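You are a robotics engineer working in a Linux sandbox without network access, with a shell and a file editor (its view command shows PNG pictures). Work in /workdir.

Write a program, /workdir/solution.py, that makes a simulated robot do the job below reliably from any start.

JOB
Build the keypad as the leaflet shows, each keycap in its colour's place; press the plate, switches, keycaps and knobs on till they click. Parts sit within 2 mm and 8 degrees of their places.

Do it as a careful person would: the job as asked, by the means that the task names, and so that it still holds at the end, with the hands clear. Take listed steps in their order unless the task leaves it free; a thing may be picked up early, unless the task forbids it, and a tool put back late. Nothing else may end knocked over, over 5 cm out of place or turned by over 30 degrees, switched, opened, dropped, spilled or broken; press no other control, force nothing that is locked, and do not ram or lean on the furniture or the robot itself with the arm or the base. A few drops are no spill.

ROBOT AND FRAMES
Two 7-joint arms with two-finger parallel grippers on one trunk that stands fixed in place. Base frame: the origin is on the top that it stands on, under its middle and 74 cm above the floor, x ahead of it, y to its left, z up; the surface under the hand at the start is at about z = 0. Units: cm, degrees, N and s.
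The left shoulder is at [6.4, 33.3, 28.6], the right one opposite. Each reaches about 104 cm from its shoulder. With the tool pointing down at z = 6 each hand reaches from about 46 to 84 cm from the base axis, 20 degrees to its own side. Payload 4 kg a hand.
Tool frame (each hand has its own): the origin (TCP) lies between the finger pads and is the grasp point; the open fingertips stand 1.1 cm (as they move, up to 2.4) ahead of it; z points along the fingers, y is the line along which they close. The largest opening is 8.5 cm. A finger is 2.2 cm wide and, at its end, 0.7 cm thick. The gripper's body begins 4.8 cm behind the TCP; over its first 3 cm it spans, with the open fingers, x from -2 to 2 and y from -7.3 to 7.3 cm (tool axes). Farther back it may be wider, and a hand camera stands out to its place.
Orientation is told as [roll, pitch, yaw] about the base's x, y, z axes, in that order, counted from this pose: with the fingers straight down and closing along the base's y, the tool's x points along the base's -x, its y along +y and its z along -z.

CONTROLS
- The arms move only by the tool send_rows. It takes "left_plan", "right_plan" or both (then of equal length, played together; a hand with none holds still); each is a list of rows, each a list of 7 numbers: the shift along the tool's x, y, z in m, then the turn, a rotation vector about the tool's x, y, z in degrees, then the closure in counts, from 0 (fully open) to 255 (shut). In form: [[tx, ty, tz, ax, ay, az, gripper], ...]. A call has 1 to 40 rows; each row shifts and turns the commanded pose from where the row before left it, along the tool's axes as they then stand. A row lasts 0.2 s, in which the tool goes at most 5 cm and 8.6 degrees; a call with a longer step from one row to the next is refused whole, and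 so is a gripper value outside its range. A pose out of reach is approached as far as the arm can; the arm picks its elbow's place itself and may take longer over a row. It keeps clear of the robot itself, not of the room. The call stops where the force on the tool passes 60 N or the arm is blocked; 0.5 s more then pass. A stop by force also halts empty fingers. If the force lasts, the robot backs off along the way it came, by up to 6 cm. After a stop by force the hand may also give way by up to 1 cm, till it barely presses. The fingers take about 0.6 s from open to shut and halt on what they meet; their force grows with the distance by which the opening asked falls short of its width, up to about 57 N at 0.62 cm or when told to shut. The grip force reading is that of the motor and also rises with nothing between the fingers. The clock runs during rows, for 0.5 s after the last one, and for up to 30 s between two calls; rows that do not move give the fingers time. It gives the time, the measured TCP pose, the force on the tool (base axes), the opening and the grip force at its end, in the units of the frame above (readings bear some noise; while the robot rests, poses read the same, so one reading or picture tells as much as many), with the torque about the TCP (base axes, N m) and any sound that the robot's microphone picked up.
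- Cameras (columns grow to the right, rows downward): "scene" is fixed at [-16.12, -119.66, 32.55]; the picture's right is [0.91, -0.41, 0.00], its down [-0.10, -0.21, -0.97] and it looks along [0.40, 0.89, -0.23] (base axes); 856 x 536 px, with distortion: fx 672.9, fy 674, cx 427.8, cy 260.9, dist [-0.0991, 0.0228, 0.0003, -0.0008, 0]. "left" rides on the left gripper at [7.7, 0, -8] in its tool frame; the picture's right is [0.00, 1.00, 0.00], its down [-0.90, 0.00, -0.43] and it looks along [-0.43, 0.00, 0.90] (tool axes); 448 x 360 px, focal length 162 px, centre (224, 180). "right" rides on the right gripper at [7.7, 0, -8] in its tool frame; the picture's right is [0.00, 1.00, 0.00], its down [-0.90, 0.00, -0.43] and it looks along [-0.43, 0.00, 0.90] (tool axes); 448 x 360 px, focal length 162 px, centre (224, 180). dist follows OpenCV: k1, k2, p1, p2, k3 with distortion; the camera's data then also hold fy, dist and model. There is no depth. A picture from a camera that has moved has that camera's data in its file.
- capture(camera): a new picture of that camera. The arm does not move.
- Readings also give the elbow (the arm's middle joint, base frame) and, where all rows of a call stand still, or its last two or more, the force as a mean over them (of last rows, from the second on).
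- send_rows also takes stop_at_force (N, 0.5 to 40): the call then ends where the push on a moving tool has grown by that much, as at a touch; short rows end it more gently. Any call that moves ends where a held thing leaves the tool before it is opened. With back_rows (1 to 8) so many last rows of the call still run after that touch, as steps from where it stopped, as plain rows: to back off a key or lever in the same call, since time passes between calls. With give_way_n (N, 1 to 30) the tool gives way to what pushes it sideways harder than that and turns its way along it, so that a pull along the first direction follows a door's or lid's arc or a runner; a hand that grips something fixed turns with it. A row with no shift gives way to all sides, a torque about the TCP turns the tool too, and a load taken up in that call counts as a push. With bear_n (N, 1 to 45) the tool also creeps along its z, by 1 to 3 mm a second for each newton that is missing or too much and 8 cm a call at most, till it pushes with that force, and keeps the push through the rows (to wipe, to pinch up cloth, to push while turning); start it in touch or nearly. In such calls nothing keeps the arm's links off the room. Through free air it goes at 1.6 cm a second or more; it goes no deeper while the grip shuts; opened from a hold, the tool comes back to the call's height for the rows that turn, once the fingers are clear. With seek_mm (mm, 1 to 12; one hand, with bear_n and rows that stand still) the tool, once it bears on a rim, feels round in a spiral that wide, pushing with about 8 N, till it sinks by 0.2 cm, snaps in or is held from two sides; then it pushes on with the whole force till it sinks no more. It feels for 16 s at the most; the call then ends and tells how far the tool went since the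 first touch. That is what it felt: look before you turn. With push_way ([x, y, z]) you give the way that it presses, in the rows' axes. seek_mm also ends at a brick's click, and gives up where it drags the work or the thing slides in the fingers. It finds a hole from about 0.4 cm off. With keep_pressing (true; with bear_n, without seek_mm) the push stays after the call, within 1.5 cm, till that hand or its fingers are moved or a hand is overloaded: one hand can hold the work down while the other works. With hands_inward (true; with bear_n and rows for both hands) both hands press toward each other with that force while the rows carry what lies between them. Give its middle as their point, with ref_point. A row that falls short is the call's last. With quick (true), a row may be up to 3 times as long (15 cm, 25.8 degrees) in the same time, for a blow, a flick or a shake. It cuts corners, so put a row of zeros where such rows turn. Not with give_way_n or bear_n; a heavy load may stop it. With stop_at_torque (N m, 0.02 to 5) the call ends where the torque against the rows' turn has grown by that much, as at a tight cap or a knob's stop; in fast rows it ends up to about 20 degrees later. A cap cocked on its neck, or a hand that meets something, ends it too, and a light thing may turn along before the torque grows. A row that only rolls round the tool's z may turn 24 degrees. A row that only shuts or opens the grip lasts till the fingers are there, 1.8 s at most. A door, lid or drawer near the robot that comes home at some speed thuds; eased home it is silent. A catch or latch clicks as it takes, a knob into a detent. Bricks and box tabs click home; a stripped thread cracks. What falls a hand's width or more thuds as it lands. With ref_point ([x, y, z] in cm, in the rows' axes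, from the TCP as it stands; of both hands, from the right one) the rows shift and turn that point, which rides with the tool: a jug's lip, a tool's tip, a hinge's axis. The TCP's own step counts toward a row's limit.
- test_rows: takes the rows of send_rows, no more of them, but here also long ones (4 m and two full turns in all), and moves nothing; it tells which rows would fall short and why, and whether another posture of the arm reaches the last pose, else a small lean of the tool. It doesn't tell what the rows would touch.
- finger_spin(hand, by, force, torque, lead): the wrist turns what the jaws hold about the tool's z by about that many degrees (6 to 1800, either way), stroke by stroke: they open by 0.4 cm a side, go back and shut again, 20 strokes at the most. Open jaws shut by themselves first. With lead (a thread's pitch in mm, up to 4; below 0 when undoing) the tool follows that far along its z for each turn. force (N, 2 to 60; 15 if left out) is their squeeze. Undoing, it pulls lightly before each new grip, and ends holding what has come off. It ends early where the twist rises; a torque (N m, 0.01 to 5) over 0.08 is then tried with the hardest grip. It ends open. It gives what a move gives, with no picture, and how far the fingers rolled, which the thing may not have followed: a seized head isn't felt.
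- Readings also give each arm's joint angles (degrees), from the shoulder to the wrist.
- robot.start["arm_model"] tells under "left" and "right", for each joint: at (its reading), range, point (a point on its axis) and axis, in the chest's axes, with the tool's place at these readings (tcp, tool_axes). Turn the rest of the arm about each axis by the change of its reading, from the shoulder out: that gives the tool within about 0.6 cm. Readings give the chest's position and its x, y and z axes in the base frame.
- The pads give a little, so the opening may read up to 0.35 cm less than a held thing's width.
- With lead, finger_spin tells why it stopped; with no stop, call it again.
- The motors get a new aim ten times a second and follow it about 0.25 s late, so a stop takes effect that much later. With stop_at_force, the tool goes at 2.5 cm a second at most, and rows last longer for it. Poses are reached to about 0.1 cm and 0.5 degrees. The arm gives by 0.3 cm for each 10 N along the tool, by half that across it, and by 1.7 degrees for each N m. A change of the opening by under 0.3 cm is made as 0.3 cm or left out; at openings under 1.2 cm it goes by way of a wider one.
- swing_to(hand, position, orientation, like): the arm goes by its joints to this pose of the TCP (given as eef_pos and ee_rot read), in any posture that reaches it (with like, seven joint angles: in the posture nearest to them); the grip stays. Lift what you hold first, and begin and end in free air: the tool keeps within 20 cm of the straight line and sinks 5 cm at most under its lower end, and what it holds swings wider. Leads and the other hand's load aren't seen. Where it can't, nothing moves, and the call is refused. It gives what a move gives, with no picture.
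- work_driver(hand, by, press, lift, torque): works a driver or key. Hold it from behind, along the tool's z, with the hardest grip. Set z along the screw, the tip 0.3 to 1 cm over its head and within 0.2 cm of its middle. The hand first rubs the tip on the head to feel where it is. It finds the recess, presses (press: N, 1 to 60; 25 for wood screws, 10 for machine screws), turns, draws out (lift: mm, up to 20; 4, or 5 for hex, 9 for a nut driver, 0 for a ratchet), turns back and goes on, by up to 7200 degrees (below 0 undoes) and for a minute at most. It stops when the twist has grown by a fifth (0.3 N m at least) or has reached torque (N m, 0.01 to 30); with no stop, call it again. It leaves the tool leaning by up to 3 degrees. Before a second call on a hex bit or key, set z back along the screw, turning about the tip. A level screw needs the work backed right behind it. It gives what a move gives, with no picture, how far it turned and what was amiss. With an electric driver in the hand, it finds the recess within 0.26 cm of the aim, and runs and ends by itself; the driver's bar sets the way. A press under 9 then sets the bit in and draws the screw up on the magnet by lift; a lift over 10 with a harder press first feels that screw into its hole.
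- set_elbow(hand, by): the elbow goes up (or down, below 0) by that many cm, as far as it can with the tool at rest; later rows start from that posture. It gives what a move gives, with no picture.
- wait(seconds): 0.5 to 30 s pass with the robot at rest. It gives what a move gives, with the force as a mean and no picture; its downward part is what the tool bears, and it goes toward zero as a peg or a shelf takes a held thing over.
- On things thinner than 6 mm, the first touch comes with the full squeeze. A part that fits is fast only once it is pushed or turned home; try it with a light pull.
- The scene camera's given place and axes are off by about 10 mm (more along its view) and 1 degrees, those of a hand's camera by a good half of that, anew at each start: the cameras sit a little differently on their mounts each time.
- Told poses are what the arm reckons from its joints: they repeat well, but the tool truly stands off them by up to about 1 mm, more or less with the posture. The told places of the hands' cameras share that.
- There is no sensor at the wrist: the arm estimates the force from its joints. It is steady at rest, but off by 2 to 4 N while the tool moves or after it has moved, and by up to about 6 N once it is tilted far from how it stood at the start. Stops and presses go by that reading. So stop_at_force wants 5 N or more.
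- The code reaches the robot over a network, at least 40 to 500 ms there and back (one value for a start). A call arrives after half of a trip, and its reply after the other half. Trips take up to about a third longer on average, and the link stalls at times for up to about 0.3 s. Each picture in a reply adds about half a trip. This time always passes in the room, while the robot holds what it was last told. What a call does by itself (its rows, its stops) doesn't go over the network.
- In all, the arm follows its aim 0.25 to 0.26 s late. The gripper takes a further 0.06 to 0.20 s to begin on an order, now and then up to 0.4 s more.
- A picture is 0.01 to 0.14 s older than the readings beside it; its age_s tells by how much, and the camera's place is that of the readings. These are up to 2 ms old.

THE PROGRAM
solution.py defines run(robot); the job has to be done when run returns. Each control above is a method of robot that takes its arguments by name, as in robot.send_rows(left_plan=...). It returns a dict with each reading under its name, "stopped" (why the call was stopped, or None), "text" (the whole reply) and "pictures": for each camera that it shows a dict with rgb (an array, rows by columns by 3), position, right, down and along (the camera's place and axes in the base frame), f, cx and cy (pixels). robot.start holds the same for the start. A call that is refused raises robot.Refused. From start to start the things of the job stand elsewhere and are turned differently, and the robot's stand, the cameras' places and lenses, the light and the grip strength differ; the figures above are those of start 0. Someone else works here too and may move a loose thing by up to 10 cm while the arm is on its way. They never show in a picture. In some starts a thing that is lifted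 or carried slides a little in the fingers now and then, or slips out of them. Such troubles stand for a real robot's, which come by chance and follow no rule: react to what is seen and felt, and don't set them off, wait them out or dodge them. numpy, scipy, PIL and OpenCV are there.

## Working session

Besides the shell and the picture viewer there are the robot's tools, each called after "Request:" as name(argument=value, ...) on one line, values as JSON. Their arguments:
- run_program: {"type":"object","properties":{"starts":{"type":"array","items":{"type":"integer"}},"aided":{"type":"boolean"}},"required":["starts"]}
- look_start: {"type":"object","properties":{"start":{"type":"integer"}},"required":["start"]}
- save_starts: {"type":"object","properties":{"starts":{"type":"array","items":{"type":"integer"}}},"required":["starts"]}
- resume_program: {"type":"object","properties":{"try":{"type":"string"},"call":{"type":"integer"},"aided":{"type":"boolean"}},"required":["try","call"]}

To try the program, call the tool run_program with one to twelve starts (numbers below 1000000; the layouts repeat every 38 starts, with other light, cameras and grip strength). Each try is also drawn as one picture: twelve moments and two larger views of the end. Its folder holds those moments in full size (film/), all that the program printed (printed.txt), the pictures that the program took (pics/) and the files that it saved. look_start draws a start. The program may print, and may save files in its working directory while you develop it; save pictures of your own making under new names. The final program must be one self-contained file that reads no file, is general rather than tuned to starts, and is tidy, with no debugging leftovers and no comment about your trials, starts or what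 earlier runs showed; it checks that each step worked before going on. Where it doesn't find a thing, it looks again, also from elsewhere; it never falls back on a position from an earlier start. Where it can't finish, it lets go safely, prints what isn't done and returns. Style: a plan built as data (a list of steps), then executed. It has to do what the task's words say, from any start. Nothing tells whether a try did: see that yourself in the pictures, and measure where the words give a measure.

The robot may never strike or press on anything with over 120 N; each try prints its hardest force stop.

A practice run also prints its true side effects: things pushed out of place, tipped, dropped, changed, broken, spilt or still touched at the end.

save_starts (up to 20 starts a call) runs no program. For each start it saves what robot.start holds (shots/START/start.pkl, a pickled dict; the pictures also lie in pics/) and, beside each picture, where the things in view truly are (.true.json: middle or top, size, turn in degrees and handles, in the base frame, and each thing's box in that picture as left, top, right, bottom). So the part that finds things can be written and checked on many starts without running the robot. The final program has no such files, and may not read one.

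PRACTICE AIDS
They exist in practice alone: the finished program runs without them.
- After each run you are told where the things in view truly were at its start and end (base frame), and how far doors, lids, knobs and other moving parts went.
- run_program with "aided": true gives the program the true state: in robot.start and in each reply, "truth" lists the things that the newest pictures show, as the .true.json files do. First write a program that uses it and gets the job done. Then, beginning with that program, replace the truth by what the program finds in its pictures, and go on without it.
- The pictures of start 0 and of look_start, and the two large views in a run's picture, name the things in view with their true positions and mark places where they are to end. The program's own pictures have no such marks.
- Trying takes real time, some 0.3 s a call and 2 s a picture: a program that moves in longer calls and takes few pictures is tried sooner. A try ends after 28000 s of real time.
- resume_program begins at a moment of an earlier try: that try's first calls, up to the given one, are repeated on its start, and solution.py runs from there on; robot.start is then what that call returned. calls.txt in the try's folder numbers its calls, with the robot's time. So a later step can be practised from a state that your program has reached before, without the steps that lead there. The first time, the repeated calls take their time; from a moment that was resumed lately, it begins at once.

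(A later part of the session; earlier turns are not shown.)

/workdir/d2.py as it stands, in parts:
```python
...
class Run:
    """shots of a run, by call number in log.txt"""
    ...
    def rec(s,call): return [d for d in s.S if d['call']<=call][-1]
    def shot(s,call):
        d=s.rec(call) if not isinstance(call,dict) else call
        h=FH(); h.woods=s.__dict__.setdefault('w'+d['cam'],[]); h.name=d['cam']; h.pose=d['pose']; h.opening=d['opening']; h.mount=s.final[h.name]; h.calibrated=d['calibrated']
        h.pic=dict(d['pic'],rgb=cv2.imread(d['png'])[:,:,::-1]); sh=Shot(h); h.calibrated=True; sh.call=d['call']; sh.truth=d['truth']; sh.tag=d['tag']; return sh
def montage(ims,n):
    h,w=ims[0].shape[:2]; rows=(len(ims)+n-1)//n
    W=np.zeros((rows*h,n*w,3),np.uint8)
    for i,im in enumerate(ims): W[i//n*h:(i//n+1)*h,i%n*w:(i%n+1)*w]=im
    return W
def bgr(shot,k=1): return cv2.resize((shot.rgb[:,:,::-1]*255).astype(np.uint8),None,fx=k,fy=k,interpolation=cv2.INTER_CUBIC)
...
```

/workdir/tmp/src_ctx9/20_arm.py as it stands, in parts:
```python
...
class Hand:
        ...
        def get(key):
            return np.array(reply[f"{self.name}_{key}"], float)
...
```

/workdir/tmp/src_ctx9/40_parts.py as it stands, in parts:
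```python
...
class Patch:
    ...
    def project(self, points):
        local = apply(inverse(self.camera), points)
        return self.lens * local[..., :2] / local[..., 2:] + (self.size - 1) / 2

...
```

```bash
cd /workdir; ./lgs 033_start58 'circuit board' 1 >/dev/null; head -75 runs/033_start58/log.txt | grep -v "route\|detour" | sed 's/  */ /g' | cut -c1-215
```

```text
 12 44.7 swing = POSTURE OFF [-13. 0. -13. -0. 0. 0. -0.] 
 61 175.4 map_out = [ 35.17 -42.95 0. ] (6s)
 61 175.4 take_stock = ci[ 31 -30 0] pl[ 31 -56 0] sw[ 20 -27 38] kn[ 21 -15 1] purple[ 29 -42 1] kn[ 26 -74 1] sw[ 17 -46 1] red[ 31 -73 0] green[ 35 -72 0] sw[ 12 -38 116] orange[ 38 -67 179] blue[ 15 -71 2] sw[ 1
 61 175.4 get_to_know = ('green', 'yellow', 'red', 'blue', 'purple', 'orange') keypad [ 21.67 -42.95 0.99] y0 l0 s0 mounts [array([-0.2 , 0.35, -0.77]), array([-0.18, -0.1 , -0.45])] (51s)
 61 175.4 fit =========== circuit board
 61 175.4 inspect inspect circuit board [ 31.3 -30.32 2.2 ]
 65 210.7 inspect = True left [ 31.27 -30.31 2.23] t0 y0 TRUE err [-0.03 0.09 0.03] t0 y-90.0 
 65 210.7 take left open 5.5 [ 31.28 -30.25 4.44] y-90 l15 s0 -> [ 21.67 -42.89 4.4 ] y-90 l15 s-0 SEAT
 69 221.3 measure = [ 31.28 -30.27 2.24] t0 y-0 TRUE err [-0.02 0.12 0.04] t0 y-90.0 | moved [ 0.01 0.04 0.01 0.14 0.04 -0.01] | match 0.99 
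 71 225.1 feel = False off [ 0.03 0.02 -0.07] F [0.4 0.5 0.9] w 5.52 
 73 227.7 take = opening 4.40 
 73 227.7 aim_at_seat beside
 75 229.7 measure = [ 27.67 -42.99 3.92] t1 y0 TRUE err [-0.04 0.1 0.12] t1 y-90.0 | moved [-0. 0. 0.09 0.07 -0.68 0.01] | match 0.96 
 75 229.7 sight_keypad = [ 21.63 -42.9 1. ] y0.04 match 0.92 
 81 238.7 reach = off [-0.03 -0.06 0.05 0.3 -0.2 -0.09] 
 82 241.4 ! send_rows stopped in row 10 (left hand): the force on the tool changed by as much as was asked; the commanded pose now l
 82 241.4 feel = True off [0.01 0. 0.59] F [ 0.9 0.6 -1.3] w 4.40 
 83 258.9 ! send_rows the left tool went since the first touch: [-0.08, 0.14, -0.17]
 83 258.9 bear = 10 {'seek_mm': 3} tip [ 21.64 -43.28 2.29] F [11.6 -1.8 7.2] w 4.60 
 84 260.9 bear = 2.4 {} tip [ 21.64 -43.27 2.29] F [12. -5.4 1.1] w 4.60 
 84 260.9 let_go let go
 87 264.1 TROUBLE in measure the circuit board isn't where it should be match 0.36
 87 264.1 recover 
 87 264.1 let_go let go
 89 267.2 inspect inspect circuit board [ 21.63 -42.9 2.2 ]
 94 272.7 inspect = True left [ 21.44 -44.64 3.84] t9 y2 TRUE err [ 0.31 -1.85 1.32] t2 y-87.0 
 94 272.7 take left open 5.5 [ 21.39 -44.59 6.11] y-89 l16 s-1 -> [ 21.63 -42.47 4.43] y-90 l25 s-0 SEAT
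 97 276.8 TROUBLE in measure the circuit board isn't where it should be match 0.48
 97 276.8 recover 
 97 276.8 inspect inspect circuit board [ 21.44 -44.64 3.84]
 102 282.7 inspect = True left [ 21.41 -43.78 4.25] t11 y1 TRUE err [ 0.29 -1.03 1.72] t2 y-87.0 
 102 282.7 take right open 5.5 [ 21.38 -44.46 6.41] y92 l31 s1 -> [ 21.63 -43.14 4.45] y90 l20 s0 SEAT
 108 301.0 TROUBLE in measure the circuit board isn't where it should be match 0.47
 108 301.0 recover 
 108 301.0 inspect inspect circuit board [ 21.41 -43.78 4.25]
 113 306.8 inspect = True right [ 21.35 -42.82 4.42] t9 y1 TRUE err [ 0.22 -0.03 1.91] t2 y-87.0 
 113 306.8 take right open 5.5 [ 21.3 -43.42 6.61] y92 l29 s2 -> [ 21.63 -43.14 4.45] y90 l20 s0 SEAT
 116 311.0 measure = [ 21.31 -42.57 4.34] t10 y1 TRUE err [0.18 0.22 1.82] t2 y-87.0 | moved [-0.04 0.25 -0.08 0.42 -0.03 -0. ] | match 0.58 
 118 314.7 feel = False off [-0.02 0.03 -0. ] F [ 0.9 -2.7 -0.4] w 5.52 
 119 315.9 TROUBLE in take the fingers miss the circuit board 
 119 315.9 recover 
 119 315.9 inspect inspect circuit board [ 21.31 -42.57 4.34]
 125 322.6 inspect = True right [ 21.33 -42.77 4.41] t10 y1 TRUE err [0.18 0.02 1.89] t2 y-87.0 
 125 322.6 take left open 5.5 [ 21.23 -42.71 6.68] y-90 l16 s-2 -> [ 21.63 -42.47 4.43] y-90 l25 s-0 SEAT
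 130 339.3 measure = [ 21.3 -42.85 4.33] t10 y1 TRUE err [ 0.15 -0.07 1.81] t2 y-87.0 | moved [-0.03 -0.08 -0.08 0.46 0.05 0.14] | match 0.62 
 133 344.3 feel = False off [ 0.02 -0.03 -0.01] F [-1.1 1. 0. ] w 5.52 
 134 345.7 TROUBLE in take the fingers miss the circuit board 
 134 345.7 recover 
 134 345.7 inspect inspect circuit board [ 21.3 -42.85 4.33]
 139 351.1 inspect = True left [ 21.36 -42.61 4.47] t11 y1 TRUE err [0.22 0.16 1.95] t2 y-87.0 
 139 351.1 dislodge 
 139 351.1 dislodge = False [ 21.36 -42.61 4.47] 
 139 351.1 TROUBLE in advance no hand gets at the circuit board 
 139 351.1 recover 
 139 351.1 inspect inspect circuit board [ 21.36 -42.61 4.47]
 143 356.4 inspect = True left [ 21.39 -42.57 4.48] t11 y1 TRUE err [0.25 0.19 1.96] t2 y-87.0 
 143 356.4 take left open 5.5 [ 21.32 -42.56 6.75] y-89 l15 s-2 -> [ 21.63 -42.47 4.43] y-90 l25 s-0 SEAT
 146 360.0 measure = [ 21.32 -42.85 4.4 ] t10 y1 TRUE err [ 0.18 -0.08 1.88] t2 y-87.0 | moved [-0.07 -0.27 -0.08 -0.21 -0.16 0.18] | match 0.64 
 148 364.1 feel = False off [ 0.03 0.02 -0.04] F [0.7 0.7 0. ] w 5.48 
 149 365.3 TROUBLE in take the fingers miss the circuit board 
 149 365.3 recover 
 149 365.3 inspect inspect circuit board [ 21.32 -42.85 4.4 ]
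 154 370.7 inspect = True left [ 21.37 -42.59 4.45] t11 y1 TRUE err [0.23 0.16 1.92] t2 y-87.0 
 154 370.7 take right open 5.5 [ 21.31 -43.26 6.62] y92 l31 s2 -> [ 21.63 -43.14 4.45] y90 l20 s0 SEAT
 160 388.9 measure = [ 21.29 -42.59 4.35] t11 y1 TRUE err [0.15 0.17 1.83] t2 y-87.0 | moved [-0.08 -0. -0.1 -0.32 -0.02 0.16] | match 0.56 
 162 392.7 feel = False off [-0. 0.03 -0.06] F [-0.7 -1.5 1.4] w 5.52 
 163 393.8 TROUBLE in take the fingers miss the circuit board 
 163 393.8 recover 
 163 393.8 inspect inspect circuit board [ 21.29 -42.59 4.35]
 169 400.7 inspect = True right [ 21.34 -42.77 4.45] t10 y1 TRUE err [0.19 0.02 1.93] t2 y-87.0 
 169 400.7 take right open 5.5 [ 21.26 -43.38 6.63] y93 l29 s3 -> [ 21.63 -43.14 4.45] y90 l20 s0 SEAT
 172 405.0 measure = [ 21.24 -42.57 4.34] t10 y1 TRUE err [0.09 0.22 1.82] t2 y-87.0 | moved [-0.1 0.2 -0.11 0.19 -0.02 0.15] | match 0.57 
```

```bash
cd /workdir && for f in runs/02[6-9]*/log.txt runs/03*/log.txt; do awk -v f=$(basename $(dirname $f)) '/fit =====.*circuit/{on=1} /fit =====.*plate/{on=0} on&&/insert|aim_at_seat/{a=1} on&&a&&/ feel =/{s=s" | "$5" "$(NF-6)$(NF-7); t=$0; sub(/.*off/,"",t); sub(/F.*/,"",t); u=u t} on&&/first touch/{t=$0; sub(/.*touch:/,"",t); u=u" SEEK"t} on&&/seek_mm/{t=$0; sub(/.*F /,"",t); u=u" F"t} on&&/TROUBLE/{n++; a=0} END{print f, u, n}' $f; done | sed 's/  */ /g' | cut -c1-150
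```

```text
026_start10 [ 0. -0.02 0.36] 
026_start11 [ 0.02 -0.01 0.37] [ 0.02 -0.02 0.15] 1
026_start12 [ 0.02 -0.03 0.36] 
026_start13 [ 0.03 -0.02 0.28] 
026_start14 [-0.01 0.02 0.26] 
026_start15 [-0.01 -0. 0.22] 
026_start17 [ 0. -0.03 0.21] 
026_start18 [ 0.05 -0. 0.6 ] SEEK [0.07, 0.13, -0.12] F[-0.7 0.6 7.8] w 4.60 1
026_start2 
026_start3 [ 0.01 -0.02 0.56] SEEK [-0.06, 0.06, -0.17] F[ 0.9 -3.3 8.7] w 4.60 
026_start8 [ 0.03 -0.01 0.21] 
026_start9 [ 0.09 -0.02 0.27] 1
028_start11 [ 0.03 -0. 0.41] [ 0.03 -0.01 0.08] 1
028_start14 [ 0. -0.04 0.4 ] 
028_start18 [0.02 0.07 0.4 ] 
028_start19 [0.04 0.01 0.27] 
028_start2 [ 0.05 -0.01 0.3 ] 
028_start20 [ 0.05 -0.02 0.25] 
028_start21 [0.03 0.01 0.38] 
028_start25 [-0.01 0.03 0.14] 
028_start33 [-0.02 -0.01 0.35] 1
028_start8 [ 0.01 -0.02 0.17] 
029_start18 [0.03 0.02 0.37] 
029_start20 [ 0.02 -0.02 0.21] 
029_start22 [ 0. -0.04 0.3 ] 
029_start24 [-0.01 0.02 0.23] 
029_start26 [-0.03 -0.04 0.56] SEEK [-0.1, 0.11, -0.45] F[ 4.8 -1.6 8.9] w 4.61 
029_start27 [-0.02 -0.02 0.25] 
029_start28 [-0.02 0.02 0.45] 
029_start29 [-0.02 -0.02 0.34] 
029_start30 [0.02 0.04 0.56] SEEK [-0.04, 0.01, -0.17] F[ 2. 0. -2.1] w 4.59 
029_start33 [-0.04 -0.01 0.27] 
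031_start0 [ 0.01 -0. 0.27] 
031_start1 [0.06 0.01 0.53] SEEK [-0.02, -0.01, -0.15] F[-7.7 -2.9 9. ] w 4.60 
031_start20 [ 0.08 -0.04 0.37] 
031_start31 [-0.01 -0.02 0.27] 
031_start32 [ 0.05 -0. 0.34] 
031_start34 [-0.01 -0.02 0.35] 
031_start35 [ 0.03 -0. 0.27] 
031_start36 [ 0. -0.03 0.49] SEEK [-0.12, -0.01, -0.15] F[3.1 1.9 9.2] w 4.60 
031_start37 [ 0.04 -0.01 0.6 ] SEEK [-0.01, 0.18, -0.16] F[0.5 0.9 9.5] w 4.60 
031_start4 [-0.04 0.01 0.42] 1
033_start40 [0.06 0.02 0.32] 
033_start41 [0.05 0.03 0.47] SEEK [-0.11, 0.13, -0.16] F[ 0.1 1. -1. ] w 4.61 
033_start43 [0.01 0.12 0.21] 
033_start44 [0.02 0.01 0.31] 
033_start45 [-0.01 -0. 0.33] 
033_start46 [-0.03 -0.02 0.28] 
033_start54 [ 0.02 -0.02 0.31] 
033_start58 [0.01 0. 0.59] SEEK [-0.08, 0.14, -0.17] F[11.6 -1.8 7.2] w 4.60 13
033_start61 [ 0.05 -0.06 0.27] 
033_start69 [0.02 0.04 0.21] 
```

```bash
cd /workdir && cat > t61.py <<'EOF'
from d2 import *
r=Run('033_start58'); ims=[]
print([(d['call'],d['cam']) for d in r.S if 70<d['call']<104])
for call in (75,87,91,94):
    d=r.rec(call); sh=r.shot(d); im=bgr(sh,3)
    c=sh.project(np.array([21.5,-43,2.5]))*3; x=int(np.clip(c[0]-330,0,1344-660)); y=int(np.clip(c[1]-330,0,1080-560))
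    ims.append(bgr(sh,1.5))
    print(d['call'],[(t['name'],t['centre'],t.get('yaw'),t.get('tilt')) for t in d['truth'] if 'circuit' in t['name'] or 'case' in t['name']])
cv2.imwrite('tmp/a.png',montage(ims,2))
EOF
./py t61.py
```

```text
[(75, 'left'), (87, 'left'), (92, 'left'), (94, 'left'), (97, 'left'), (100, 'left'), (102, 'left')]
75 [('keypad circuit board', [27.7, -43.1, 5.1], -90.0, 1)]
87 [('keypad circuit board', [21.1, -43.0, 3.8], -87.0, 2), ('keypad case', [21.6, -42.9, 1.9], -90.0, 0)]
87 [('keypad circuit board', [21.1, -43.0, 3.8], -87.0, 2), ('keypad case', [21.6, -42.9, 1.9], -90.0, 0)]
94 [('keypad circuit board', [21.1, -43.0, 3.8], -87.0, 2), ('keypad case', [21.6, -42.9, 1.9], -90.0, 0)]
```

View /workdir/tmp/a.png

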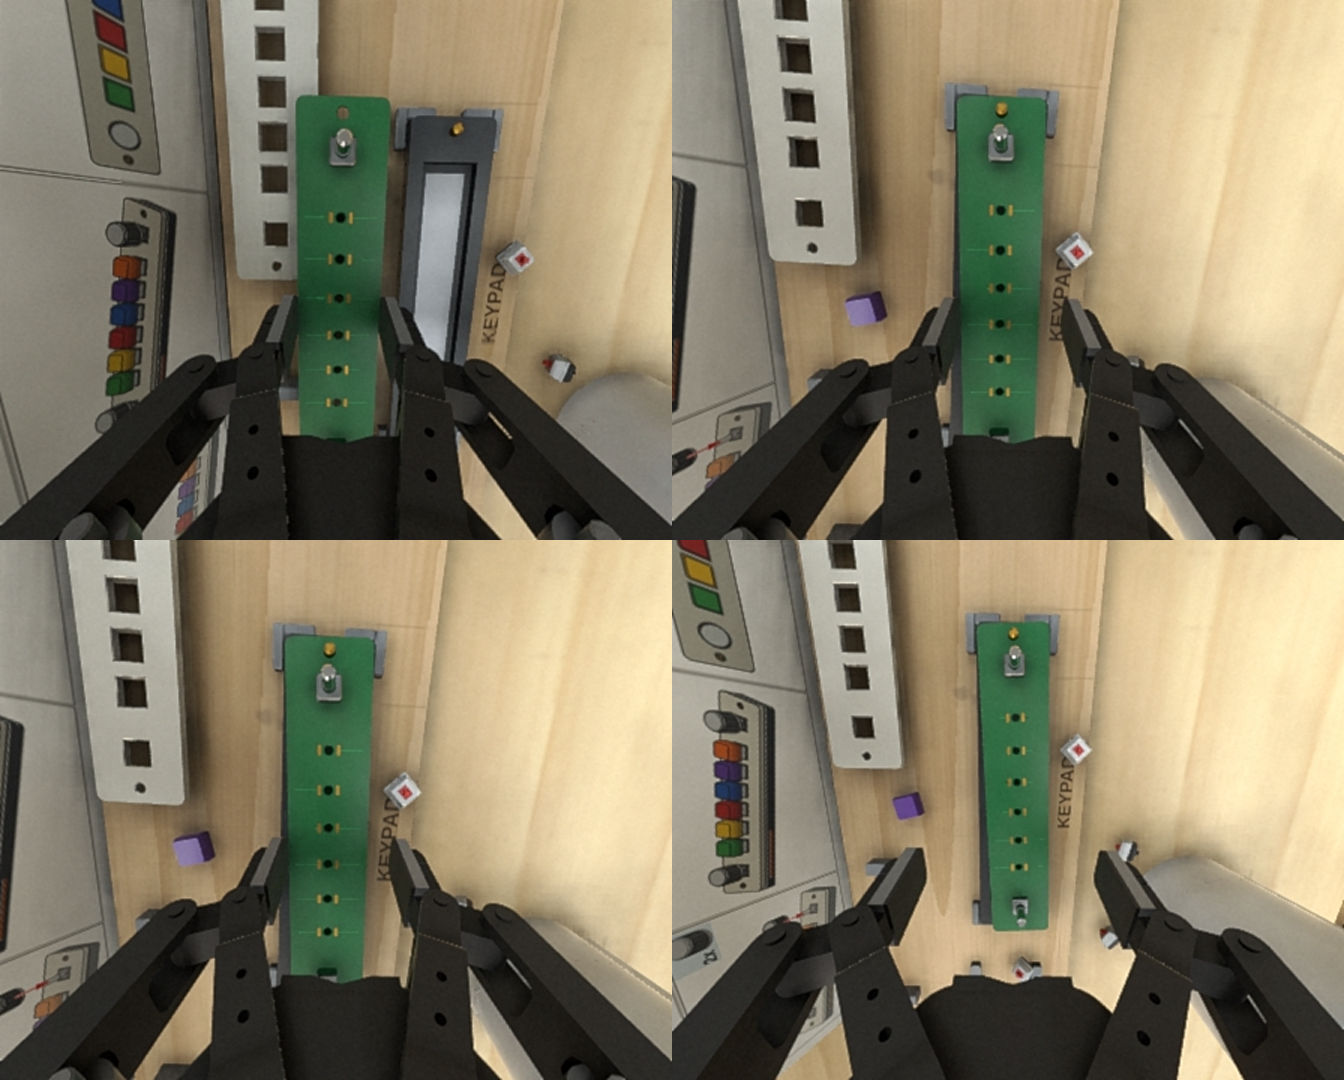

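```bash
cd /workdir && wc -l src/*.py
```

```text
    26 src/00_head.py
   141 src/10_geom.py
   436 src/20_arm.py
   310 src/30_edges.py
   265 src/40_parts.py
   411 src/50_bench.py
   315 src/60_grasps.py
   583 src/70_job.py
    25 src/x1.py
    15 src/x2.py
    32 src/x3.py
    35 src/x4.py
    12 src/x5.py
    34 src/x6.py
    35 src/x7.py
    14 src/x8.py
    27 src/x9.py
    57 src/x_base.py
    54 src/x_env.py
    26 src/y1.py
    41 src/y_lab.py
   106 src/z_debug.py
  3000 total
```

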